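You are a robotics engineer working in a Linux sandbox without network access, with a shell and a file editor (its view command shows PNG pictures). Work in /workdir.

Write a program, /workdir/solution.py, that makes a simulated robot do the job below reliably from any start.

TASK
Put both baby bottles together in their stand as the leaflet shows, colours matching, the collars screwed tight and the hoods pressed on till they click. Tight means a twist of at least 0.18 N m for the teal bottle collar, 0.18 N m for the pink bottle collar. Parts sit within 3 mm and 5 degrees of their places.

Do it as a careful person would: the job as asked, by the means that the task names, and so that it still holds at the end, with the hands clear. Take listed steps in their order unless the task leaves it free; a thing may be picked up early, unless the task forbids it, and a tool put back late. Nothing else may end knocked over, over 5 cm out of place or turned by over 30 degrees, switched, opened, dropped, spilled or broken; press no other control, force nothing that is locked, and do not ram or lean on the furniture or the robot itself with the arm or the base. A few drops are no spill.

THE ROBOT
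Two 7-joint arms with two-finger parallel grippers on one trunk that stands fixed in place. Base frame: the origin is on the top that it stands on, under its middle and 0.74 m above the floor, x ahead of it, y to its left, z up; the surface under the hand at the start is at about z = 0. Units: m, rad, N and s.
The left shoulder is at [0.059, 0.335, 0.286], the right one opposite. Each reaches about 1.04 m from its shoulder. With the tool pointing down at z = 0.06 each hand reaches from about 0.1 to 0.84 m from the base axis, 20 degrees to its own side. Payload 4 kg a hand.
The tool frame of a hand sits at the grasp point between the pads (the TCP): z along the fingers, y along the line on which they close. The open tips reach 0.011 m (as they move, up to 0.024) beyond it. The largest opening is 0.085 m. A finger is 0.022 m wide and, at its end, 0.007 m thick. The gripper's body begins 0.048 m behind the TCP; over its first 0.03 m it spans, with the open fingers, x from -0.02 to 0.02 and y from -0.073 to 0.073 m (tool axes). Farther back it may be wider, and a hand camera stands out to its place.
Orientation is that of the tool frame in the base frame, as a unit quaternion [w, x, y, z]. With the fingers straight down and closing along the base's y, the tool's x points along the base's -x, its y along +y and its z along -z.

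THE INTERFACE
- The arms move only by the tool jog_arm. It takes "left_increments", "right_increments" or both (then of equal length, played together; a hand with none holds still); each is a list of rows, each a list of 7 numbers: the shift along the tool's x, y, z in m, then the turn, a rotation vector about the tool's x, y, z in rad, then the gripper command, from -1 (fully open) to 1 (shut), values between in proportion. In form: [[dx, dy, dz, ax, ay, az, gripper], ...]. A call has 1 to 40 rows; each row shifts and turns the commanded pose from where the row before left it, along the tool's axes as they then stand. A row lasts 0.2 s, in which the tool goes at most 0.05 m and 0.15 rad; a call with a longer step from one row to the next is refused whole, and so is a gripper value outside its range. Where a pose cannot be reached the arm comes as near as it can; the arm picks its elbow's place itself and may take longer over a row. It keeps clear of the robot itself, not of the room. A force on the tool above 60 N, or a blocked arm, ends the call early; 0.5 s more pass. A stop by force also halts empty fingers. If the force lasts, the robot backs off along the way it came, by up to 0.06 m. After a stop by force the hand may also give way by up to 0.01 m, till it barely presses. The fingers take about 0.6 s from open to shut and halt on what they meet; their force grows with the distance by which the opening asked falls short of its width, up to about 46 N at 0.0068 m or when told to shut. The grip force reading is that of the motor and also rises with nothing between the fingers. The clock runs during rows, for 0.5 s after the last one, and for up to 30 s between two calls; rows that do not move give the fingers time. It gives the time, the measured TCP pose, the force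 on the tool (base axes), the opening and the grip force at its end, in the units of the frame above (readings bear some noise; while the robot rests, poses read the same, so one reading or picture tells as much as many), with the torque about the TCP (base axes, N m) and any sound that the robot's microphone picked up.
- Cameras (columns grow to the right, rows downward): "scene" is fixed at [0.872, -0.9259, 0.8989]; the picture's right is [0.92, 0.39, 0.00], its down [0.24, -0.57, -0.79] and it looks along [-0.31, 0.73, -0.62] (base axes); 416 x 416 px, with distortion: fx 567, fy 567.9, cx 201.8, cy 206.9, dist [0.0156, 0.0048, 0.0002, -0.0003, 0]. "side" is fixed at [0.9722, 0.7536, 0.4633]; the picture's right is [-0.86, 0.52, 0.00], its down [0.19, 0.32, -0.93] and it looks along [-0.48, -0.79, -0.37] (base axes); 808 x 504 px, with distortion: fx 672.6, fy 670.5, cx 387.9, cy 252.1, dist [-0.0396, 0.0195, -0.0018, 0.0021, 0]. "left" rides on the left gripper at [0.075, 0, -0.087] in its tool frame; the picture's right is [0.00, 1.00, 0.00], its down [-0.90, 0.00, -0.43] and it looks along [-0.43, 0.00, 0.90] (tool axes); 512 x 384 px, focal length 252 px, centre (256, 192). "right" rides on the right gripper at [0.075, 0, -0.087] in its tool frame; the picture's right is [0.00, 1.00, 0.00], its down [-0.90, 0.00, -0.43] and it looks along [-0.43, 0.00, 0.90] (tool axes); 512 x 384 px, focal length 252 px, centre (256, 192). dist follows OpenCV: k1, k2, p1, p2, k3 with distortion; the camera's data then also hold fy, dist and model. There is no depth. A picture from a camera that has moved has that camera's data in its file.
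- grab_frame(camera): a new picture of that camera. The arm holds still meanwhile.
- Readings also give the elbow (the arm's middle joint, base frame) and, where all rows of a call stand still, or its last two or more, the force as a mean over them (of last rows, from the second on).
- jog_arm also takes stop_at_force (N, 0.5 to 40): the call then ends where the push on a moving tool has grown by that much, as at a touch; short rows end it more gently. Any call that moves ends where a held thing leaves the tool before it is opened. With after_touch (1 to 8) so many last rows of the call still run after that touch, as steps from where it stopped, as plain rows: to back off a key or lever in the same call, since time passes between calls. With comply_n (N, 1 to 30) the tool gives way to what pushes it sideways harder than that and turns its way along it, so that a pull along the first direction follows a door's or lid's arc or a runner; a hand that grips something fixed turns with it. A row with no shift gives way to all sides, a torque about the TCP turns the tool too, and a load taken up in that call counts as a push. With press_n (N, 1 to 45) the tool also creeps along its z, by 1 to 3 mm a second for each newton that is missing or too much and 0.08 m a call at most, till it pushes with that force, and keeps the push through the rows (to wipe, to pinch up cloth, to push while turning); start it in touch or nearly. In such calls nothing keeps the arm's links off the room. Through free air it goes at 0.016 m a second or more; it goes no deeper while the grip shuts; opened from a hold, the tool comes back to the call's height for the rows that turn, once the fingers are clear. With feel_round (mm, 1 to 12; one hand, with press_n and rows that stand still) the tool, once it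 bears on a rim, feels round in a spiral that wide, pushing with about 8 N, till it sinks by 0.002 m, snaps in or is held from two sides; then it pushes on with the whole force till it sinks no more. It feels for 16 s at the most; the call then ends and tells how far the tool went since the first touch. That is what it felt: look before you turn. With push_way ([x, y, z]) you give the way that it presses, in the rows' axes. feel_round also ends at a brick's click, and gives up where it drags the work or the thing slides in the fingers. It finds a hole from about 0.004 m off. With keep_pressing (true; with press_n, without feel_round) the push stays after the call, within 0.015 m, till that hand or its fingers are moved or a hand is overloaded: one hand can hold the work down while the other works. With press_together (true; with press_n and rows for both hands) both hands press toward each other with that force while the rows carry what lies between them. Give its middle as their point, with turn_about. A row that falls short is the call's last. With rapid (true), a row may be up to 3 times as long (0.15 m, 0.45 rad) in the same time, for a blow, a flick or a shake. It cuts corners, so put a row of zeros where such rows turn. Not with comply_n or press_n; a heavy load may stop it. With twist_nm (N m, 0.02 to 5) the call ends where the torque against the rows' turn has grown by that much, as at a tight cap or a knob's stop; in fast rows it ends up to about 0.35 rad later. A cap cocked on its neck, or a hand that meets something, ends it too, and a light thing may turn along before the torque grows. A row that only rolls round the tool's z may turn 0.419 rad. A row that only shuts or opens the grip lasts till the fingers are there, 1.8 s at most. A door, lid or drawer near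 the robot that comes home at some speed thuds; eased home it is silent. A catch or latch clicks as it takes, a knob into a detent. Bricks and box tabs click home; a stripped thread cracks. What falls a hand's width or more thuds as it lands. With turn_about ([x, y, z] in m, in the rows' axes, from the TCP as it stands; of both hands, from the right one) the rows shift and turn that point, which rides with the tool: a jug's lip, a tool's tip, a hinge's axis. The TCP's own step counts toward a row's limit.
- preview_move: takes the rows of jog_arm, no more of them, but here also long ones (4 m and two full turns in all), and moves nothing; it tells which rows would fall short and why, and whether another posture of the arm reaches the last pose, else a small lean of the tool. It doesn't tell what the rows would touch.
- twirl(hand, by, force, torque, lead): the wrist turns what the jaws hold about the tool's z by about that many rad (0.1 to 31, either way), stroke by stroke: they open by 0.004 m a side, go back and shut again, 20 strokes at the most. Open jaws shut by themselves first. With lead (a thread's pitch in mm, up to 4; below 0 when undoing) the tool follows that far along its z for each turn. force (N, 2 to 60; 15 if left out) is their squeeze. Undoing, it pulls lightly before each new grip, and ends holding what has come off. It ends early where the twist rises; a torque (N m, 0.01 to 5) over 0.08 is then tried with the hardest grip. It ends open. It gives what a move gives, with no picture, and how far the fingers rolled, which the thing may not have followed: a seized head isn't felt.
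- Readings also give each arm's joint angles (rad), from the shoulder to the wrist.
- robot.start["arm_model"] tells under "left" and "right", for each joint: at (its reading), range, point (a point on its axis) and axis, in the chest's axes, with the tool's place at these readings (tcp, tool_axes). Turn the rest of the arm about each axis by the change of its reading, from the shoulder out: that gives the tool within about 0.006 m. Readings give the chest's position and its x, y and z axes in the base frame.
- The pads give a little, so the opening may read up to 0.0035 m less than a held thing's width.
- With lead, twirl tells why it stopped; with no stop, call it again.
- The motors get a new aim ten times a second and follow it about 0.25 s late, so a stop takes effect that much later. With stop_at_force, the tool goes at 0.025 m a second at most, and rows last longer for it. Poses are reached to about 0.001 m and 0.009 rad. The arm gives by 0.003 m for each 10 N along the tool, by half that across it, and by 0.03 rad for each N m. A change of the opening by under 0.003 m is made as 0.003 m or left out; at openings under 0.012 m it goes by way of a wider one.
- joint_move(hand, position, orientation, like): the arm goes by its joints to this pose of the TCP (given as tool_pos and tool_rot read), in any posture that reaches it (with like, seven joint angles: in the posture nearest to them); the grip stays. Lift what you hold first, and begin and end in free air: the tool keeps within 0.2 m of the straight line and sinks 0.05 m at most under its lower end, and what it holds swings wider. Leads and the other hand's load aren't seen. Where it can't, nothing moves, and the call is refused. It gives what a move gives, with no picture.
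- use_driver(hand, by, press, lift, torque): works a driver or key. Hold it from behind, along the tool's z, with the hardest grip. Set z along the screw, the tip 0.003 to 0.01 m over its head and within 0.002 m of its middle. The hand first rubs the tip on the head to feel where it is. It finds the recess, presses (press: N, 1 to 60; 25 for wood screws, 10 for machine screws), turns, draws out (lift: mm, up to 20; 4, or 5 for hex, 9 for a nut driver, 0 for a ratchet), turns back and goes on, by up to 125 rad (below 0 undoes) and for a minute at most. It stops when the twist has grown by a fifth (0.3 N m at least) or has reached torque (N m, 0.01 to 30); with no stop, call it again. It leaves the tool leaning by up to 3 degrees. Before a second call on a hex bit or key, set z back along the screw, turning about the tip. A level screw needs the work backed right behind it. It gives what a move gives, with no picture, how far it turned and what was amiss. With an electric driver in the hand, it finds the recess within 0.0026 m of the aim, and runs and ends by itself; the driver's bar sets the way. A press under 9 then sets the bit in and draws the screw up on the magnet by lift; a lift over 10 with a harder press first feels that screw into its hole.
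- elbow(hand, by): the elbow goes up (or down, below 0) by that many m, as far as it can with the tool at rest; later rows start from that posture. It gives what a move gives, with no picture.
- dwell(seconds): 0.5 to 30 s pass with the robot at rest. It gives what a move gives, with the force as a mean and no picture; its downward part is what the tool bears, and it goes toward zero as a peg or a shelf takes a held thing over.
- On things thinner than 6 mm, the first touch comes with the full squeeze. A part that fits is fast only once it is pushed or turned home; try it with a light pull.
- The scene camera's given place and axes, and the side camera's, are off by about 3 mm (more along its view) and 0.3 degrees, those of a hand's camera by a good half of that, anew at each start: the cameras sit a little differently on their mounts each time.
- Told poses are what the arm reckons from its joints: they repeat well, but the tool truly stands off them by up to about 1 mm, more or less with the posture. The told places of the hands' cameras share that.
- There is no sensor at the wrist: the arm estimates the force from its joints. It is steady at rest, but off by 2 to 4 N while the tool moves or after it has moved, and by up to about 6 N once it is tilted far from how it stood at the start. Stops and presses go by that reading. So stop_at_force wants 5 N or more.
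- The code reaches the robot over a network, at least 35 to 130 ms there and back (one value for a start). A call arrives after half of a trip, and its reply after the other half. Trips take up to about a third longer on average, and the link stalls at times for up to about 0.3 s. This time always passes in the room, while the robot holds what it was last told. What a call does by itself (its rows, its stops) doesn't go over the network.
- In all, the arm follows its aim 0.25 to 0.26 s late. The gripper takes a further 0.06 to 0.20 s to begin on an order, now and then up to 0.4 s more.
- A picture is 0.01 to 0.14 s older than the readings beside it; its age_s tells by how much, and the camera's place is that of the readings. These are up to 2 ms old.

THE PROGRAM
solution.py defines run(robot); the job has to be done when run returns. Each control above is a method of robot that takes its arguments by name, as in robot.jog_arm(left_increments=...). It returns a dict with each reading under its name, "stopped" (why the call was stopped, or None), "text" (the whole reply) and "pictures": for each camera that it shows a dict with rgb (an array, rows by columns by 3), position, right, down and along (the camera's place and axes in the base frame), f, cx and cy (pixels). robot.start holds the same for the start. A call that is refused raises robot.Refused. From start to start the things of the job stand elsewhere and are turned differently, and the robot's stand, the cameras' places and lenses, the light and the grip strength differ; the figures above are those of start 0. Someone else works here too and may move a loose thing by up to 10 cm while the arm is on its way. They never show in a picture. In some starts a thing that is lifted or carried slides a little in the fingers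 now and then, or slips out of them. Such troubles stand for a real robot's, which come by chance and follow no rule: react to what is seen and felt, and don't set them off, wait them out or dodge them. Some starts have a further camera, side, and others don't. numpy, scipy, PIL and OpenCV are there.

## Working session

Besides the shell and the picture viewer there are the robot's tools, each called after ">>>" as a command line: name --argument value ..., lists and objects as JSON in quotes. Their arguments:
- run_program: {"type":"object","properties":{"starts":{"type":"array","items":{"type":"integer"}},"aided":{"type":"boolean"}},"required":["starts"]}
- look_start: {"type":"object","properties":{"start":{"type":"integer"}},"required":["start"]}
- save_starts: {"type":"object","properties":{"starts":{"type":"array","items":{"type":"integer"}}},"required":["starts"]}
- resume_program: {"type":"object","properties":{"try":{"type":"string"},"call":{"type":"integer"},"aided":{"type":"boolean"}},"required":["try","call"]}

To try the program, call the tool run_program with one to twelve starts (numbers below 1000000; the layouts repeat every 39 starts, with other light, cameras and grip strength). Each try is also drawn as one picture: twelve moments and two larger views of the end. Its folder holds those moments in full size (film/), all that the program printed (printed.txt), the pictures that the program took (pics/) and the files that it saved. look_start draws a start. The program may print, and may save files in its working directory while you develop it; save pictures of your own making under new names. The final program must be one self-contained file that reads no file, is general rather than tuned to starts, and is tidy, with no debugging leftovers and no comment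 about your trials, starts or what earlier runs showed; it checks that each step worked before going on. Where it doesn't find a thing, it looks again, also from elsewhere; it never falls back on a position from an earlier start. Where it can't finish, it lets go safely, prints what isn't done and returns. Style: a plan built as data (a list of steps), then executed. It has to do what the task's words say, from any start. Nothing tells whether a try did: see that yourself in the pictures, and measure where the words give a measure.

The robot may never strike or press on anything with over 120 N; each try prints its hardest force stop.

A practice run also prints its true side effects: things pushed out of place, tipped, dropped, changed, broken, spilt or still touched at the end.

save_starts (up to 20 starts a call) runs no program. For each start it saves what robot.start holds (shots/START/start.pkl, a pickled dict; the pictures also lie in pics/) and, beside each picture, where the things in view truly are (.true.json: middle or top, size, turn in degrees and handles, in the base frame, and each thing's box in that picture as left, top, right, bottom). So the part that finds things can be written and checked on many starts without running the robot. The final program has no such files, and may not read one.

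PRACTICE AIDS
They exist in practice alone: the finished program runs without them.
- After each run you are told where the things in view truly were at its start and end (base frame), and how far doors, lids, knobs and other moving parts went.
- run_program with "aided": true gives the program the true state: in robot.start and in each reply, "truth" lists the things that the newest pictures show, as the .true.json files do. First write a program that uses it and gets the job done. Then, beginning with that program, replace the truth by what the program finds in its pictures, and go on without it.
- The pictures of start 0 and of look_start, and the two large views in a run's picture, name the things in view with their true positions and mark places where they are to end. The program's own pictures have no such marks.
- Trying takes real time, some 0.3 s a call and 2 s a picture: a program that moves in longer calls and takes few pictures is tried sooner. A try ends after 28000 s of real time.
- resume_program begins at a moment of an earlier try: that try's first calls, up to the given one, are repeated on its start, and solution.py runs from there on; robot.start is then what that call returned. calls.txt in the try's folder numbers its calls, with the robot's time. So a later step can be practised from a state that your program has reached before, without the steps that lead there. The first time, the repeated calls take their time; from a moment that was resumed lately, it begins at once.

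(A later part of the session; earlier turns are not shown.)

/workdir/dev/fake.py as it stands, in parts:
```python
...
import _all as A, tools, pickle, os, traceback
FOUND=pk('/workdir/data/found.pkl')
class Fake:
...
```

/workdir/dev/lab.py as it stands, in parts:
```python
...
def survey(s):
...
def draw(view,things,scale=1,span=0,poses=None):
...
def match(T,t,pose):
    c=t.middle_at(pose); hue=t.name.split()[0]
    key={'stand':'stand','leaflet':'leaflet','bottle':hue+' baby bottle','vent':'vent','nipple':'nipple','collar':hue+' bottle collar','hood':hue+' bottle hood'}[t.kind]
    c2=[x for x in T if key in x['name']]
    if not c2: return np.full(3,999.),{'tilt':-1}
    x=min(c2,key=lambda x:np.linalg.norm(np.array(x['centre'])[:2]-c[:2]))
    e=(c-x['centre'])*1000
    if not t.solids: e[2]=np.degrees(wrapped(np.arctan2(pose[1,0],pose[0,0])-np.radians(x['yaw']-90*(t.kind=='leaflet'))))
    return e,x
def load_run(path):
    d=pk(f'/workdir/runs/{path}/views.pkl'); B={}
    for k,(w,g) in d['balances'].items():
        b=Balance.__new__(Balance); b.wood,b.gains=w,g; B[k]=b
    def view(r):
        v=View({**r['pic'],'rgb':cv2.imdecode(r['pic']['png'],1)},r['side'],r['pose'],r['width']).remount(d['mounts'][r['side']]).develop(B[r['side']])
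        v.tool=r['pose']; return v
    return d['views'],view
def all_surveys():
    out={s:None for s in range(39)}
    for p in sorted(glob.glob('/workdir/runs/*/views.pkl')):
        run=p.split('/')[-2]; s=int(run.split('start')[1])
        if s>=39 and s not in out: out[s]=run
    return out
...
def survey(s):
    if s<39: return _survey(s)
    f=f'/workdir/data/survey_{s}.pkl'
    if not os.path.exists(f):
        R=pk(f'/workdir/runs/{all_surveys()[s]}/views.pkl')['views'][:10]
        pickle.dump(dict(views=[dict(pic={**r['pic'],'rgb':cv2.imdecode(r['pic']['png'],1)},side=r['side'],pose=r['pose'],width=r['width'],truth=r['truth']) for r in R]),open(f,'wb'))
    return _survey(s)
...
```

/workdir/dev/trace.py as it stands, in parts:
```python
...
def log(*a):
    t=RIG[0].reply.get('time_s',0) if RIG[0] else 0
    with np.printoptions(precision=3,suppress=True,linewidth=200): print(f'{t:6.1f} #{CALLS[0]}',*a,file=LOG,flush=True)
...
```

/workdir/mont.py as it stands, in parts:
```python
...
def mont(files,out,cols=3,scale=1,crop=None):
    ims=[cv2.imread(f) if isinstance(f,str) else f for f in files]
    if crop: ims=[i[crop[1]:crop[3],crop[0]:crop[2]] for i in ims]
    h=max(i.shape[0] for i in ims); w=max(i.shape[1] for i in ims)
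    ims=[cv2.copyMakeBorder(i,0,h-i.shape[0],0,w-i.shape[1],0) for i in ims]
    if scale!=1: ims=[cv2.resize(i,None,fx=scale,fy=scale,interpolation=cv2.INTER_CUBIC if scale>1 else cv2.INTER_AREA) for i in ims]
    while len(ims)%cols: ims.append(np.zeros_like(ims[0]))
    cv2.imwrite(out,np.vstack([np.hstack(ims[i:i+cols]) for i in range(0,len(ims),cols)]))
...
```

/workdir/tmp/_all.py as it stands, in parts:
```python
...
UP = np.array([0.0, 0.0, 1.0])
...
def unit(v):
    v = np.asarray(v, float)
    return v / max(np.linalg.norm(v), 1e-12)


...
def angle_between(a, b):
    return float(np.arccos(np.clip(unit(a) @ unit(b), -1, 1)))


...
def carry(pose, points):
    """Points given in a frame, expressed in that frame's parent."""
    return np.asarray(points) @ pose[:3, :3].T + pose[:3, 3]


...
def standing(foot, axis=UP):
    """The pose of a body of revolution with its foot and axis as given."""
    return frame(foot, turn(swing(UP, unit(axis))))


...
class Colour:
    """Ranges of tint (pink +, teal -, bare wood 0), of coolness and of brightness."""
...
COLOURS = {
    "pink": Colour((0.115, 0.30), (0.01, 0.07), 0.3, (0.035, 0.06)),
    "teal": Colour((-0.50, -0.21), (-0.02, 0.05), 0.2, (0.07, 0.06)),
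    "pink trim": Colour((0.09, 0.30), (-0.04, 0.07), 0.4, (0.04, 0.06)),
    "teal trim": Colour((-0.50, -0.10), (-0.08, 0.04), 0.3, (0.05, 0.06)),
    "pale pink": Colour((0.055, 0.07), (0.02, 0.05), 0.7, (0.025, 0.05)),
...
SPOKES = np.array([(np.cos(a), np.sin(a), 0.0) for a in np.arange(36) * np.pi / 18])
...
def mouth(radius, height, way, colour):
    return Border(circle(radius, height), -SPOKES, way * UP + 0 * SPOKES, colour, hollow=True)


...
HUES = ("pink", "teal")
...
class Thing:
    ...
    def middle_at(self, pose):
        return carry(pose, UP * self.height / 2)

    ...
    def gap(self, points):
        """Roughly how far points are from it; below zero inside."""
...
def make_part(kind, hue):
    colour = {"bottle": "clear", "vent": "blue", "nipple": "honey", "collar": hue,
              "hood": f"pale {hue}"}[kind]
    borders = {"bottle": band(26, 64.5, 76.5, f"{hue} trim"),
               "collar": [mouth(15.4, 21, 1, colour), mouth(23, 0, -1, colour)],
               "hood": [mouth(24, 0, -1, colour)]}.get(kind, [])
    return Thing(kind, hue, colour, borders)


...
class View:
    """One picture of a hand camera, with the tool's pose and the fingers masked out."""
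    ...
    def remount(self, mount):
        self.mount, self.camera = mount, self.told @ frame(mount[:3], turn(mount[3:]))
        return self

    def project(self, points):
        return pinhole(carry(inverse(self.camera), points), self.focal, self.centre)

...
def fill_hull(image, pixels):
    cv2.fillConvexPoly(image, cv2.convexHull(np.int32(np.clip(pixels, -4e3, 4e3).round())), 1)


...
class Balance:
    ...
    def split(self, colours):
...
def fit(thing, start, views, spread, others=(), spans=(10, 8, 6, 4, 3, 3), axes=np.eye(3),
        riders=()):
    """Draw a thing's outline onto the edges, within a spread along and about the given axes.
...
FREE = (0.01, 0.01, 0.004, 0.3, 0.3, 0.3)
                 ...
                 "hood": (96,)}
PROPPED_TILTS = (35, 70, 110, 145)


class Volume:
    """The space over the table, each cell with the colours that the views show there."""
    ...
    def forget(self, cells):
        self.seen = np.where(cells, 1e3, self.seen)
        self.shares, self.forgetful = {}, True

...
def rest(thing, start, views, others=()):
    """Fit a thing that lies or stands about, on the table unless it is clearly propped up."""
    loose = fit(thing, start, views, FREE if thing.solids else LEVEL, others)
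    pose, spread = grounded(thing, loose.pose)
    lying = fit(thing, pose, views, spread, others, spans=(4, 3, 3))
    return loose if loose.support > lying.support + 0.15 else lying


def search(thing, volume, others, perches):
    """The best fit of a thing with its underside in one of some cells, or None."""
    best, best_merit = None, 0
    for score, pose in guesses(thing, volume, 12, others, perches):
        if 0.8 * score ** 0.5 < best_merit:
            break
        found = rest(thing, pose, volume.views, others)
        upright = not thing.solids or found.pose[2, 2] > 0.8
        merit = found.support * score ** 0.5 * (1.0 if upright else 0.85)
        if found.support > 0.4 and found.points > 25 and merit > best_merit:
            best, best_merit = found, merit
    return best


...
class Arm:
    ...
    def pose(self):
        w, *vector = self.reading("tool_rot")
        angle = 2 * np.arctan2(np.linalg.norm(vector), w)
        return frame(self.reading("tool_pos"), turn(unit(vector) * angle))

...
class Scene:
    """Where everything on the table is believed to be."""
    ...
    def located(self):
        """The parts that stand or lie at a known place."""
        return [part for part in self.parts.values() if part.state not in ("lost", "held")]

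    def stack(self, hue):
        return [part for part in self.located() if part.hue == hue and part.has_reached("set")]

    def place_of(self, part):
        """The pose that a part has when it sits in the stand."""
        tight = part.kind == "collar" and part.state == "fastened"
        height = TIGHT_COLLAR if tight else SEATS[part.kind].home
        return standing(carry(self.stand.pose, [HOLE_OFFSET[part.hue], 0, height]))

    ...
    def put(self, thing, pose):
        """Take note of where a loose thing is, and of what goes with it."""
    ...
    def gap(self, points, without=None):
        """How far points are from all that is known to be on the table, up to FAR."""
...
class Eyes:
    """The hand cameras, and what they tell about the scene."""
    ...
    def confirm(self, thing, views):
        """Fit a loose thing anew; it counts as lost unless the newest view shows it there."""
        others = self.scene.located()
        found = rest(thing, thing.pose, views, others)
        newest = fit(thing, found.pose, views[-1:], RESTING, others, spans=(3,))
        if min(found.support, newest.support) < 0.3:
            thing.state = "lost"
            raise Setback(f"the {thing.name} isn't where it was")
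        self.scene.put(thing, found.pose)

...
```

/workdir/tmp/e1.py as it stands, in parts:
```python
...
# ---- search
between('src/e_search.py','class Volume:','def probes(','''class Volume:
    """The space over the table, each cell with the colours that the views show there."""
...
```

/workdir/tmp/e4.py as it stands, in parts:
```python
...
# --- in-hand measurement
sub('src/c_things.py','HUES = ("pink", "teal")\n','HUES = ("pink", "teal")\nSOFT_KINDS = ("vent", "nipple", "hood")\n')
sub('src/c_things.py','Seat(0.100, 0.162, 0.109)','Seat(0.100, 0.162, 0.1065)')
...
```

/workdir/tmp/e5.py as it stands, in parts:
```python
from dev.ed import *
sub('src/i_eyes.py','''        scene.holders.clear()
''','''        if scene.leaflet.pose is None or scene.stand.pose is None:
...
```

View /workdir/tmp/m.png

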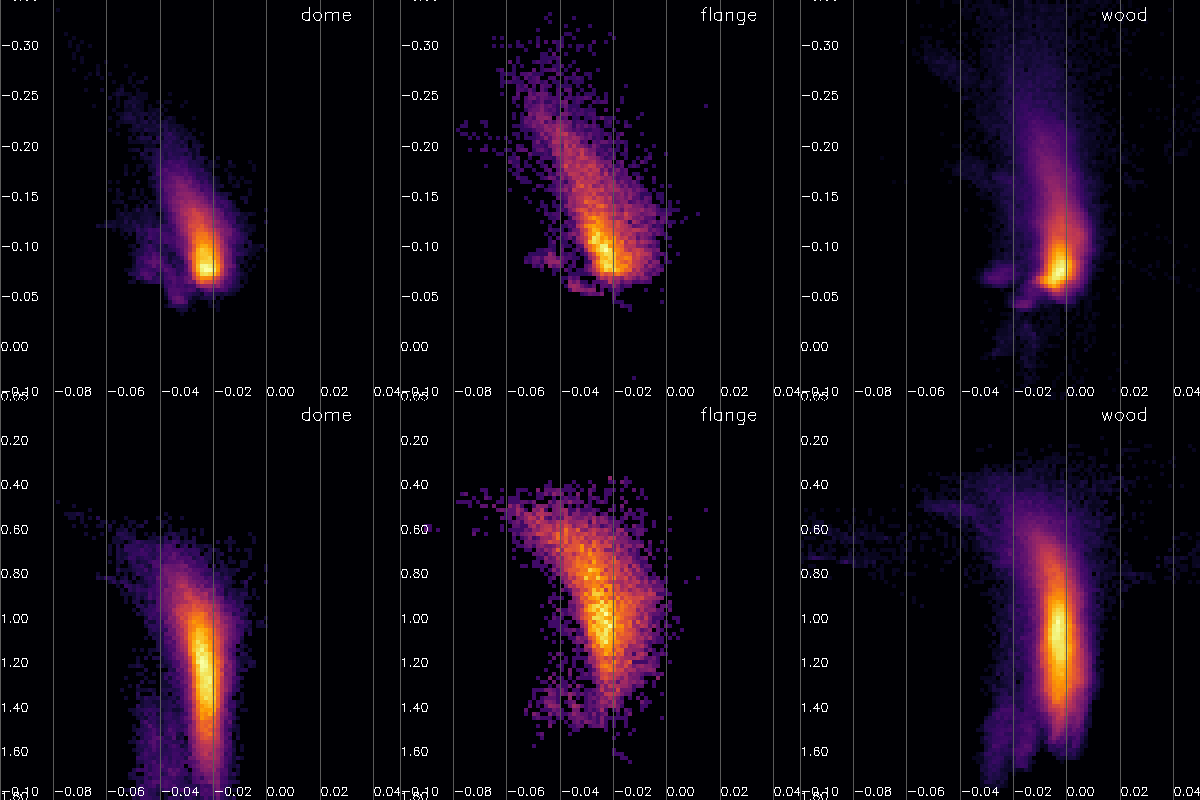

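```bash
cd /workdir && cat > tmp/c2.py <<'EOF'
from dev.lab import *
def resid(v,mode):
    t,c,l=(v.maps[k] for k in('tint','cool','light'))
    if mode==0: return t
    w=(v.open>0)&(c<-.045)&(np.abs(t)<.06)&(l>.25)
    T,C,L=t[w][::5],c[w][::5],l[w][::5]
    if mode in(1,2):
        key,K=(l,L) if mode==1 else (c,C)
        o=np.argsort(K); ch=np.array_split(o,40)
        return t-np.interp(key,[np.median(K[i]) for i in ch],[np.median(T[i]) for i in ch])
    def feats(c,l):
        l=np.clip(l,.3,2); return np.stack([l*0+1,l,1/l]+([c] if mode>=4 else []),-1)
    A=feats(C,L); wt=np.ones(len(T))
    for _ in range(4):
        x=np.linalg.lstsq(A*wt[:,None],T*wt,rcond=None)[0]; wt=1/(1+((T-A@x)/.008)**2)
    r=np.float32(t-feats(c,l)@x)
    if mode==5:
        ww=np.float32(w&(np.abs(r)<.012)); r=r-cv2.blur(r*ww,(61,61))/(cv2.blur(ww,(61,61))+.05)
    return r
D={'dome':[],'flange':[],'wood':[]}
for s in list(all_surveys())[::1]:
    V,T=survey(s)
    for v in V:
        M=None
        for x in T:
            if 'nipple' not in x['name'] or x['tilt']>1: continue
            t=make_part('nipple','teal'); t.pose=standing(np.array(x['centre'])-UP*.021)
            c=v.project(t.middle)
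            if not(30<c[0]<480 and 30<c[1]<354) or np.linalg.norm(v.camera[:3,3]-t.middle)>.48: continue
            def m(sol):
                im=np.zeros(v.open.shape,np.uint8)
                for q in sol: fill_hull(im,v.project(carry(t.pose,q)))
                return im
            k=np.ones((3,3),np.uint8); dome=m(t.solids[1:]); fl=m(t.solids[:1])
            if (v.open[fl>0]<1).any(): continue
            ms={'dome':cv2.erode(dome,k,iterations=2),'flange':cv2.erode(fl,k)*(1-cv2.dilate(dome,k)),'wood':cv2.dilate(fl|dome,k,iterations=9)*(1-cv2.dilate(fl|dome,k,iterations=4))*((v.maps['cool']<-.045)&(np.abs(v.maps['tint'])<.07))}
            if abs(np.median(v.maps['tint'][ms['dome']>0])+.03)>.04 or np.median(v.maps['cool'][ms['dome']>0])>0: continue
            M=M or [resid(v,i) for i in range(6)]
            for n,q in ms.items(): D[n].append(np.stack([z[q>0] for z in M]+[v.maps['light'][q>0]],1))
D={k:np.vstack(v) for k,v in D.items()}
for i in range(6):
    best=min((np.mean(D['dome'][:,i]>th)+np.mean(D['wood'][:,i]<th),th) for th in np.arange(-.03,0,.001))
    print(i,'err %.3f at %.3f'%best,'flange miss %.2f'%np.mean(D['flange'][:,i]>best[1]),*[(np.percentile(D[k][:,i],[2,10,50,90,98])*1000).round() for k in D])
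EOF
python3 -m tmp.c2
```

```text
0 err 0.062 at -0.014 flange miss 0.11 [-41. -32. -24. -18. -15.] [-50. -38. -25. -14.  -7.] [-21. -10.  -3.   3.   7.]
1 err 0.054 at -0.013 flange miss 0.09 [-40. -31. -24. -18. -15.] [-56. -36. -24. -13.  -7.] [-26.  -9.  -3.   2.   6.]
2 err 0.049 at -0.014 flange miss 0.10 [-38. -32. -24. -19. -16.] [-78. -38. -25. -14.  -8.] [-27.  -9.  -3.   2.   5.]
3 err 0.060 at -0.014 flange miss 0.11 [-38. -31. -25. -18. -12.] [-52. -37. -24. -14.  -7.] [-17.  -9.  -3.   2.   5.]
4 err 0.039 at -0.014 flange miss 0.15 [-38. -32. -26. -20. -15.] [-50. -35. -23. -11.  -5.] [-16.  -8.  -2.   3.   7.]
5 err 0.033 at -0.011 flange miss 0.13 [-36. -30. -23. -17. -13.] [-47. -32. -21.  -9.  -3.] [-12.  -5.  -0.   4.   7.]
```

```bash
cd /workdir && cat > dev/finds.py <<'EOF'
"""replay of searches for fallen parts"""
from dev.lab import *
import re
def cases(pattern='02[4-9]* 0[3-9]*'):
    for p in sorted(sum([glob.glob(f'/workdir/runs/{q}/log.txt') for q in pattern.split()],[])):
        run=p.split('/')[-2]; L=[(int(m[1]),m[2],m[3]) for m in re.finditer(r'#(\d+)   find (\w+) (\w+)',open(p).read())]
        if not L: continue
        R,view=load_run(run); seen=[]
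        for call,hue,kind in L:
            G=[r for r in R if r['call']>call][:4]; T=[]
            for r in G: T+=[t for t in r['truth'] or [] if t not in T]
            things=G[0]['things']; t=make_part(kind,hue); last=things[t.name][0]
            key={'bottle':hue+' baby bottle','vent':'vent','nipple':'nipple','collar':hue+' bottle collar','hood':hue+' bottle hood'}[kind]
            known=[make_part(kind,h).middle_at(things[f'{h} {kind}'][0]) for h in HUES if h!=hue and things[f'{h} {kind}'][1]!='lost']
            X=[x for x in T if key in x['name'] and all(np.linalg.norm(k-x['centre'])>.02 for k in known)]
            if not X: continue
            x=X[-1]
            if any(k==t.name and np.linalg.norm(np.subtract(c,x['centre']))<.006 for k,c in seen): continue
            seen.append((t.name,x['centre']))
            yield dict(tag=f'{run[:3]}.{run[9:]}#{call}',kind=kind,hue=hue,true=x,last=last,things=things,rec=G,view=view)
def scene_of(c):
    s=Scene()
    for t in [s.stand,s.leaflet,*s.parts.values()]:
        t.pose,t.state=c['things'][t.name]
    for t in s.parts.values():
        if t.kind=='vent' and t.state=='loose': s.put(t,t.pose)
    return s,s.parts[c['kind'],c['hue']],[c['view'](r) for r in c['rec']]
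def tilt(p): return np.degrees(np.arccos(np.clip(p[2,2],-1,1)))
def crop(v,t,px=220,ext=.045,span=3,plain=False):
    c=v.project(t.middle); d=np.linalg.norm(t.middle-v.camera[:3,3]); h=int(max(ext,t.height*.7)*252/d); s=3
    im=cv2.copyMakeBorder(draw(v,[] if plain else [t],s,span),*[400*s]*4,0); x,y=np.int32(np.clip(c,-300,800)+400-h)*s
    return cv2.resize(im[y:y+2*h*s,x:x+2*h*s],(px,px),interpolation=cv2.INTER_AREA)
EOF
cat > tmp/f1.py <<'EOF'
from dev.finds import *
ims=[]
for c in cases():
    if c['kind'] not in sys.argv[1:] or c['true']['tilt']<30: continue
    s,t,V=scene_of(c); t.state='loose'; mid=np.array(c['true']['centre']); F=[]
    for tl in (0,45,90,135,180):
        for sp in SPOKES[::4] if 0<tl<180 else SPOKES[:1]:
            ax=np.sin(np.radians(tl))*sp+np.cos(np.radians(tl))*UP
            F.append(fit(t,standing(mid-ax*t.height/2,ax),V,FREE,[o for o in s.located() if o is not t]))
    F.sort(key=lambda f:-f.support); U=[]
    for f in F:
        if all(angle_between(f.pose[:3,2],u.pose[:3,2])>.4 for u in U): U.append(f)
    print(c['tag'],t.name,c['true']['tilt'],' '.join('%.2f/%d:%d'%(f.support,f.points,tilt(f.pose)) for f in U[:5]))
    t.pose=U[0].pose; ims+=[crop(v,t,165,plain=p) for v in V for p in(1,0)]
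mont(ims[:56],'tmp/m.png',8)
EOF
python3 -m tmp.f1 hood collar
```

```text
024.1010#605 pink hood 110 0.91/196:109 0.61/130:45 0.59/122:49 0.56/122:88 0.53/140:139
024.1010#704 pink hood 88 0.89/234:87 0.58/155:91 0.48/124:33 0.47/129:58 0.46/125:4
024.1010#736 pink hood 110 0.81/335:111 0.57/168:31 0.55/162:34 0.49/149:43 0.48/146:66
024.1010#825 teal hood 90 0.66/85:91 0.58/66:15 0.45/51:97 0.45/50:92 0.44/48:56
024.1012#449 pink collar 180 0.63/266:13 0.57/251:18 0.53/212:170 0.50/198:49 0.42/165:50
024.1012#595 pink collar 159 0.68/267:29 0.52/211:24 0.50/204:10 0.45/178:152 0.42/169:154
024.1012#705 pink hood 90 0.94/67:94 0.87/61:8 0.72/45:43 0.71/49:86 0.63/42:84
024.1012#816 pink hood 180 0.00/0:0 0.00/0:45 0.00/0:45 0.00/0:45 0.00/0:45
```

View /workdir/tmp/m.png

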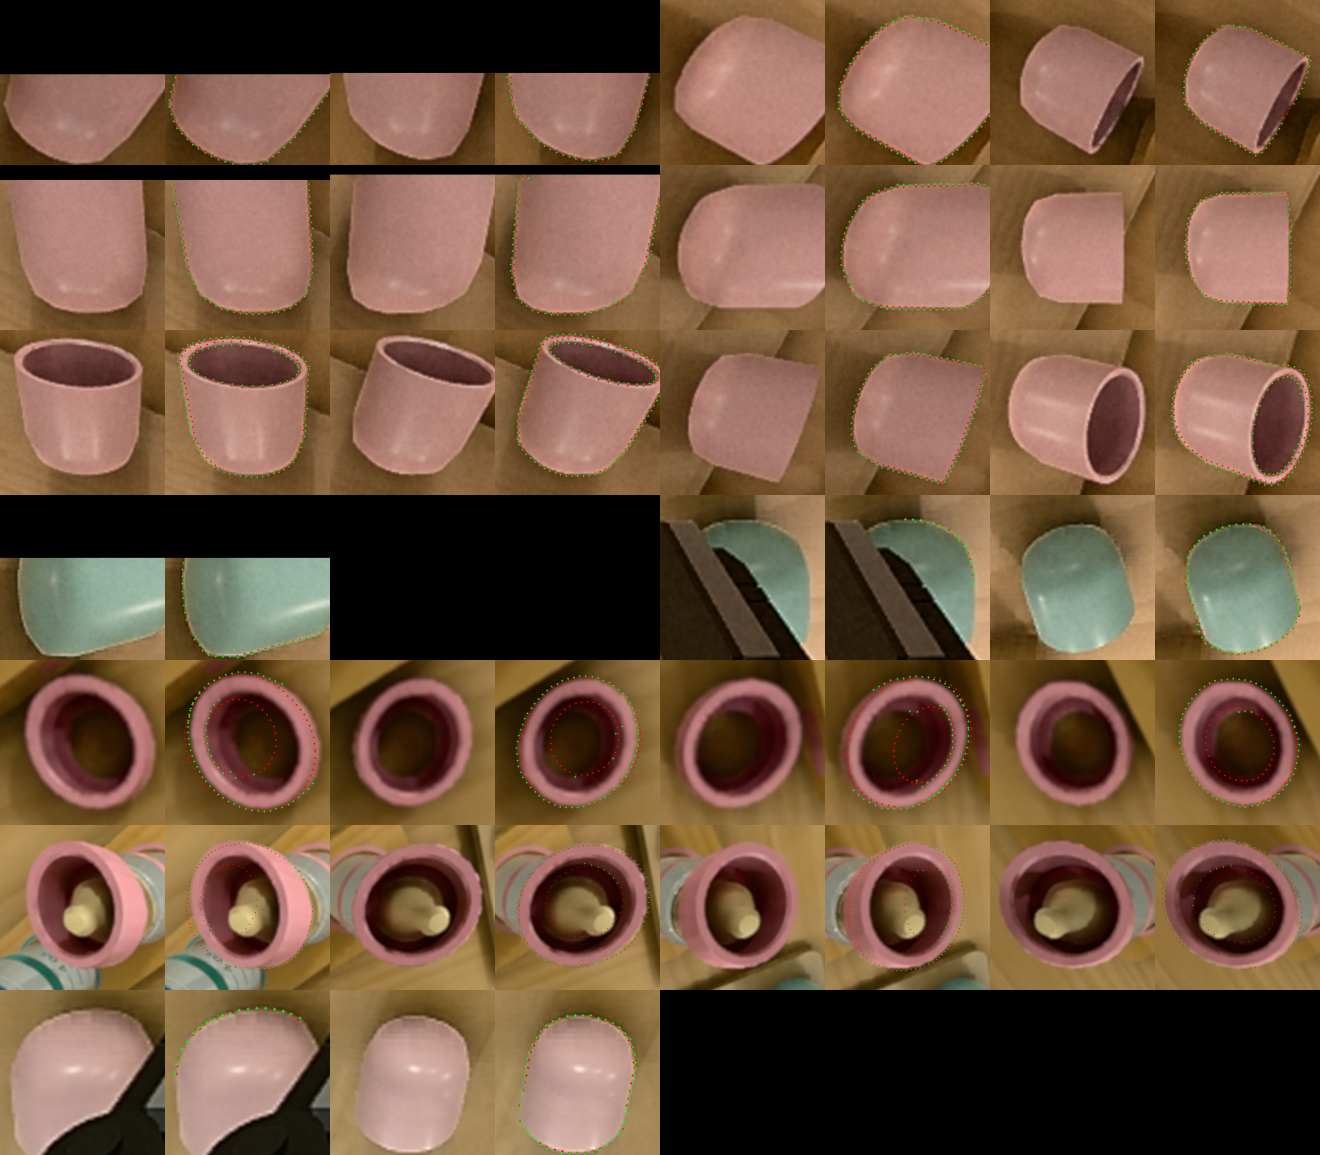

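```bash
cd /workdir && cat > tmp/f2.py <<'EOF'
from dev.finds import *
import _all as A
C=[c for c in cases() if c['kind']=='collar' and c['true']['tilt']>100]
for c in C:
    s,t,V=scene_of(c); t.state='loose'; mid=np.array(c['true']['centre'])
    for r in (20,20.5,21,21.5,22,23):
        t.borders[1]=mouth(r,0,-1,'pink'); F=[]
        for sp in SPOKES[::6]:
            ax=unit(sp*.2-UP); F.append(fit(t,standing(mid-ax*t.height/2,ax),V,FREE,[o for o in s.located() if o is not t]))
        f=max(F,key=lambda f:f.support); print(c['tag'],r,'%.2f'%f.support,round(tilt(f.pose)),c['true']['tilt'],((t.middle_at(f.pose)-mid)*1e3).round(1))
        if r==21.5: t.pose=f.pose; c['ims']=[crop(v,t,330,.035) for v in V]
mont(sum([c['ims'] for c in C],[]),'tmp/m.png',4)
EOF
python3 -m tmp.f2
```

```text
024.1012#449 20 0.79 174 180 [1.8 1.2 6.2]
024.1012#449 20.5 0.81 175 180 [1.8 1.2 5.2]
024.1012#449 21 0.82 178 180 [1.8 1.1 4.5]
024.1012#449 21.5 0.83 178 180 [1.8 1.1 3.4]
024.1012#449 22 0.83 179 180 [1.9 1.  1.4]
024.1012#449 23 0.48 175 180 [ 1.8  0.8 -3.9]
024.1012#595 20 0.67 166 159 [2.7 1.4 2.4]
024.1012#595 20.5 0.75 160 159 [2.6 1.4 2.4]
024.1012#595 21 0.82 160 159 [2.3 1.5 1.3]
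024.1012#595 21.5 0.76 160 159 [2.1 1.5 0.1]
024.1012#595 22 0.60 159 159 [ 1.8  1.5 -1.5]
024.1012#595 23 0.45 155 159 [ 1.3  1.1 -3.2]
```

View /workdir/tmp/m.png

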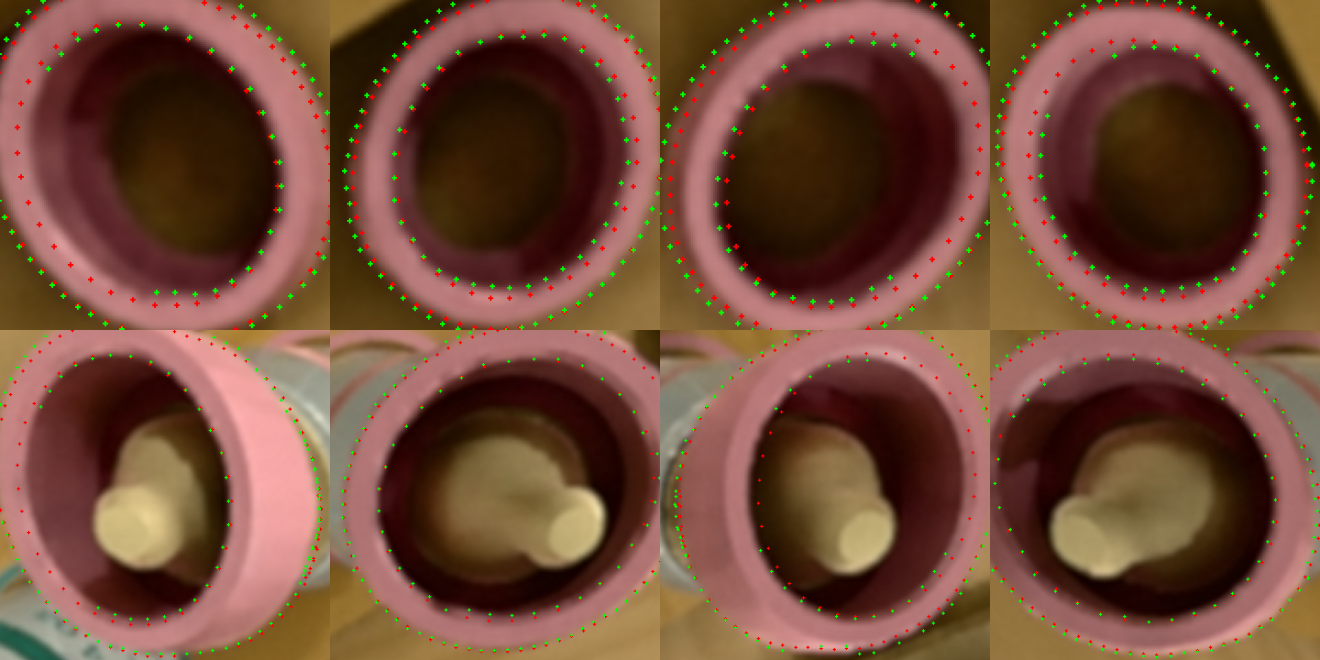

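```bash
cd /workdir && cat > tmp/e6.py <<'EOF'
from dev.ed import *
sub('src/c_things.py','mouth(23, 0, -1, colour)]','mouth(21.4, 0, -1, colour)]')
sub('src/e_search.py','''def search(thing, volume, others, perches):''','''def refit(thing, start, views, others):
    """Fit a thing where it rests; a squat part that fits badly is tried every way up."""
    best = rest(thing, start, views, others)
    if thing.kind in BULK_HEIGHTS and best.support < 0.8:
        height = BULK_HEIGHTS[thing.kind]
        bulk = carry(best.pose, UP * height)
        tries = [fit(thing, standing(bulk - axis * height, axis), views, FREE, others)
                 for axis in ALL_WAYS]
        rival = rest(thing, max(tries, key=lambda found: found.support).pose, views, others)
        if rival.support > best.support + 0.06 and rival.points > best.points:
            return rival
    return best


def search(thing, volume, others, perches):''')
sub('src/e_search.py','''PROPPED_TILTS = (35, 70, 110, 145)
''','''PROPPED_TILTS = (35, 70, 110, 145)
BULK_HEIGHTS = {"nipple": 0.013, "collar": 0.01, "hood": 0.024}
ALL_WAYS = [UP, -UP] + [unit(spoke + rise * UP) for rise in (1, 0, -1) for spoke in SPOKES[::4]]
''')
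sub('src/e_search.py','''        if found.support > 0.4 and found.points > 25 and merit > best_merit:
            best, best_merit = found, merit
    return best
''','''        if found.points > 25 and merit > best_merit:
            best, best_merit = found, merit
    best = best and refit(thing, best.pose, volume.views, others)
    return best if best and best.support > 0.4 else None
''')
sub('src/i_eyes.py','''        found = rest(thing, thing.pose, views, others)
        newest''','''        found = refit(thing, thing.pose, views, others)
        newest''')
EOF
python3 -m tmp.e6
cat > tmp/c3.py <<'EOF'
from dev.finds import *
import _all as A
mode=int(os.environ.get('MODE',0))
if mode>=1: COLOURS['honey']=Colour((-0.06,-0.022),(-0.25,-0.06),0.45,(0.009,0.035))
if mode>=2:
    COLOURS['honey']=Colour((-0.05,-0.02),(-0.27,-0.06),0.4,(0.009,0.035))
    _rem=View.remoteness
    def rem(v,name):
        if name!='honey' or name in v.maps: return _rem(v,name)
        t,c,l=(v.maps[k] for k in('tint','cool','light')); w=(v.open>0)&(c<-.045)&(np.abs(t)<.06)&(l>.25)
        L=np.clip(l,.3,2); F=np.stack([L*0+1,L,1/L,c],-1); X,T=F[w][::7],t[w][::7]; wt=np.ones(len(T))
        for _ in range(4):
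            x=np.linalg.lstsq(X*wt[:,None],T*wt,rcond=None)[0]; wt=1/(1+((T-X@x)/.008)**2)
        r=np.float32(t-F@x)
        if mode>=3:
            ww=np.float32(w&(np.abs(r)<.012)); r=r-cv2.blur(r*ww,(61,61))/(cv2.blur(ww,(61,61))+.05)
        v.maps['tint']=r; o=_rem(v,name); v.maps['tint']=t; return o
    View.remoteness=rem
FOUND=pk('data/found.pkl'); E=[]; bad=[]; G=[]
for s in all_surveys():
    V,T=survey(s); vol=Volume(V); sc=Scene()
    if s in FOUND: P=FOUND[s]['poses']; M=FOUND[s]['mounts']
    else:
        d=pk(f'runs/{all_surveys()[s]}/views.pkl'); P={k:p for k,(p,st) in d['views'][20 if d['views'][10]['things']['stand'][0] is not None and d['views'][10]['call']==17 and d['views'][11]['call']==18 else 10]['things'].items() if p is not None}; M=d['mounts']
    for t in [sc.leaflet,sc.stand,*sc.parts.values()]:
        if t.kind!='nipple' and t.name in P: sc.put(t,P[t.name])
    vol.forget(sc.leaflet.gap(vol.cells)<.008); per=np.ones_like(vol.seen[:1],bool)
    N=[sc.parts['nipple',h] for h in HUES]
    for t in N:
        f=search(t,vol,sc.located(),per)
        if f: sc.put(t,f.pose)
    g=search(make_part('nipple','pink'),vol,sc.located(),per)
    if g: G.append((s,round(g.support,2)))
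    for v in V: v.remount(M[v.side])
    for t in N:
        if t.pose is None: bad.append((s,'none')); continue
        f=rest(t,t.pose,V,sc.located()); e,x=match(T,t,f.pose); dt=tilt(f.pose)-x['tilt']
        if np.abs(e).max()>5 or abs(dt)>12: bad.append((s,e.round(0).tolist(),round(dt),round(f.support,2)))
        else: E.append([np.hypot(*e[:2]),abs(dt),f.support])
print('mode',mode,'xy/tilt/support pct',np.percentile(E,[2,50,90],axis=0).T.round(2).tolist(),'bad',bad,'ghosts',G)
out=[]
for c in cases():
    if c['kind']!='nipple': continue
    s,t,V=scene_of(c); spot=t.middle_at(c['last']) if c['last'] is not None else s.place_of(t)[:3,3]
    e=Eyes.__new__(Eyes); e.scene=s; ok=e.search(t,Volume(V,spot[:2]-.2,spot[:2]+.2,.17),True)
    out.append('%s %s'%(c['tag'][4:],ok and '%.0fmm %.0f/%d s%.2f'%(np.linalg.norm(t.middle-c['true']['centre'])*1e3,tilt(t.pose),c['true']['tilt'],fit(t,t.pose,V,FREE,s.located(),spans=(3,)).support)))
print('; '.join(out))
EOF
export OMP_NUM_THREADS=1; python3 -c "
from dev.lab import *
for s in all_surveys():
    if s>=39: survey(s)"; (MODE=0 timeout 570 python3 -m tmp.c3 > tmp/o0.txt 2>&1; MODE=2 python3 -m tmp.c3 > tmp/o2.txt 2>&1) & (MODE=1 python3 -m tmp.c3 > tmp/o1.txt 2>&1; MODE=3 python3 -m tmp.c3 > tmp/o3.txt 2>&1); wait; cat tmp/o[0-3].txt | cut -c1-900
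```

```text
mode 0 xy/tilt/support pct [[0.2, 1.1, 2.63], [0.0, 0.01, 3.49], [0.53, 0.77, 0.86]] bad [(7, [1.0, 3.0, -5.0], 11, np.float64(0.86)), (18, [-1.0, -12.0, 6.0], -12, np.float64(0.72)), (28, [-1.0, 3.0, -36.0], 162, np.float64(0.81)), (29, [5.0, -1.0, -9.0], 0, np.float64(0.56)), (32, 'none'), (34, [0.0, 11.0, -29.0], 143, np.float64(0.73)), (38, [-3.0, 8.0, 5.0], 18, np.float64(0.72)), (1001, [-7.0, -13.0, 10.0], 3, np.float64(0.67)), (1002, [1.0, -8.0, -4.0], 16, np.float64(0.8)), (1006, [0.0, 1.0, -9.0], 0, np.float64(0.64)), (1009, [0.0, -5.0, -32.0], 157, np.float64(0.73)), (1011, 'none'), (1012, [5.0, -7.0, -13.0], 1, np.float64(0.68))] ghosts [(3, np.float64(0.69)), (4, np.float64(0.67)), (8, np.float64(0.59)), (11, np.float64(0.52)), (14, np.float64(0.82)), (16, np.float64(0.77)), (18, np.float64(0.42)), (21, np.float64(0.53)), (24, np.float64(0.53)), (28, np.float64(0.81)), (30, n
1010#290 0mm 0/0 s0.79; 1010#339 1mm 0/0 s0.70; 1011#285 1mm 111/111 s0.76; 1011#345 False; 1012#257 3mm 111/111 s0.80; 1012#331 1mm 111/111 s0.69; 1012#371 3mm 110/112 s0.81; 1013#275 2mm 110/112 s0.76
mode 1 xy/tilt/support pct [[0.25, 1.09, 2.23], [0.0, 0.01, 1.49], [0.53, 0.8, 0.86]] bad [(9, [-0.0, -7.0, -2.0], 26, np.float64(0.75)), (18, [1.0, -10.0, 5.0], -16, np.float64(0.67)), (32, 'none'), (38, [-2.0, 9.0, 6.0], 20, np.float64(0.85)), (1003, [1.0, -3.0, -39.0], 170, np.float64(0.76)), (1003, [1.0, -3.0, -39.0], 170, np.float64(0.76)), (1006, [0.0, 1.0, -9.0], 0, np.float64(0.56)), (1012, [0.0, 17.0, 3.0], 15, np.float64(0.63))] ghosts [(4, np.float64(0.45)), (5, np.float64(0.42)), (6, np.float64(0.41)), (8, np.float64(0.58)), (10, np.float64(0.41)), (12, np.float64(0.63)), (13, np.float64(0.57)), (14, np.float64(0.42)), (15, np.float64(0.46)), (18, np.float64(0.68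)), (19, np.float64(0.43)), (20, np.float64(0.94)), (23, np.float64(0.46)), (24, np.float64(0.48)), (26, np.float64(0.41)), (30, np.float64(0.4)), (33, np.float64(0.4)), (36, np.float64(0.43)), (37, np.float64(0.46)),
1010#290 0mm 0/0 s0.78; 1010#339 1mm 0/0 s0.83; 1011#285 24mm 19/111 s0.44; 1011#345 2mm 0/0 s0.67; 1012#257 2mm 112/111 s0.53; 1012#331 2mm 111/111 s0.59; 1012#371 28mm 160/112 s0.48; 1013#275 2mm 111/112 s0.69
mode 2 xy/tilt/support pct [[0.09, 1.11, 2.02], [0.0, 0.01, 1.05], [0.66, 0.84, 0.89]] bad [(18, [-0.0, -11.0, 6.0], -12, np.float64(0.69)), (38, [-2.0, -4.0, -11.0], 138, np.float64(0.71)), (1011, [2.0, 2.0, -30.0], 168, np.float64(0.53)), (1012, [-4.0, -7.0, 7.0], -7, np.float64(0.79))] ghosts [(2, np.float64(0.43)), (6, np.float64(0.47)), (8, np.float64(0.46)), (11, np.float64(0.44)), (13, np.float64(0.43)), (19, np.float64(0.44)), (20, np.float64(0.94)), (23, np.float64(0.49)), (26, np.float64(0.45)), (32, np.float64(0.62)), (33, np.float64(0.4)), (34, np.float64(0.46)), (35, np.float64(0.48)), (36, np.float64(0.43)), (1001, np.float64(0.43)), (1005, np.float64(0.42)), (1007, np.float64(0.43)), (1010, np.float64(0.41)), (1011, np.float64(0.46)), (1013, np.float64(0.42))]
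1010#290 0mm 0/0 s0.74; 1010#339 1mm 0/0 s0.77; 1011#285 1mm 110/111 s0.73; 1011#345 2mm 0/0 s0.73; 1012#257 3mm 111/111 s0.74; 1012#331 1mm 111/111 s0.84; 1012#371 13mm 155/112 s0.76; 1013#275 2mm 111/112 s0.80
mode 3 xy/tilt/support pct [[0.14, 1.15, 2.06], [0.0, 0.01, 0.83], [0.63, 0.86, 0.91]] bad [(1, [-2.0, 0.0, -26.0], 128, np.float64(0.64)), (18, [-0.0, -11.0, 6.0], -11, np.float64(0.7)), (38, [-3.0, 8.0, 5.0], 19, np.float64(0.84)), (1012, [-3.0, -9.0, 7.0], -8, np.float64(0.8))] ghosts [(1, np.float64(0.42)), (2, np.float64(0.49)), (4, np.float64(0.8)), (6, np.float64(0.49)), (8, np.float64(0.48)), (9, np.float64(0.41)), (10, np.float64(0.46)), (13, np.float64(0.45)), (19, np.float64(0.48)), (20, np.float64(0.94)), (25, np.float64(0.42)), (26, np.float64(0.5)), (29, np.float64(0.42)), (31, np.float64(0.47)), (32, np.float64(0.52)), (34, np.float64(0.49)), (35, np.float64(0.46)), (36, np.float64(0.41)), (37, np.float64(0.61)), (1001, np.float64(0.49)), (1005, np.float64(0.51)), (1009, np.float64(0.45)), (1010, np.float64(0.42)), (1011, np.float64(0.47))]
1010#290 0mm 0/0 s0.75; 1010#339 1mm 0/0 s0.79; 1011#285 1mm 110/111 s0.75; 1011#345 2mm 0/0 s0.79; 1012#257 2mm 111/111 s0.74; 1012#331 1mm 110/111 s0.83; 1012#371 13mm 154/112 s0.77; 1013#275 2mm 111/112 s0.78
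```

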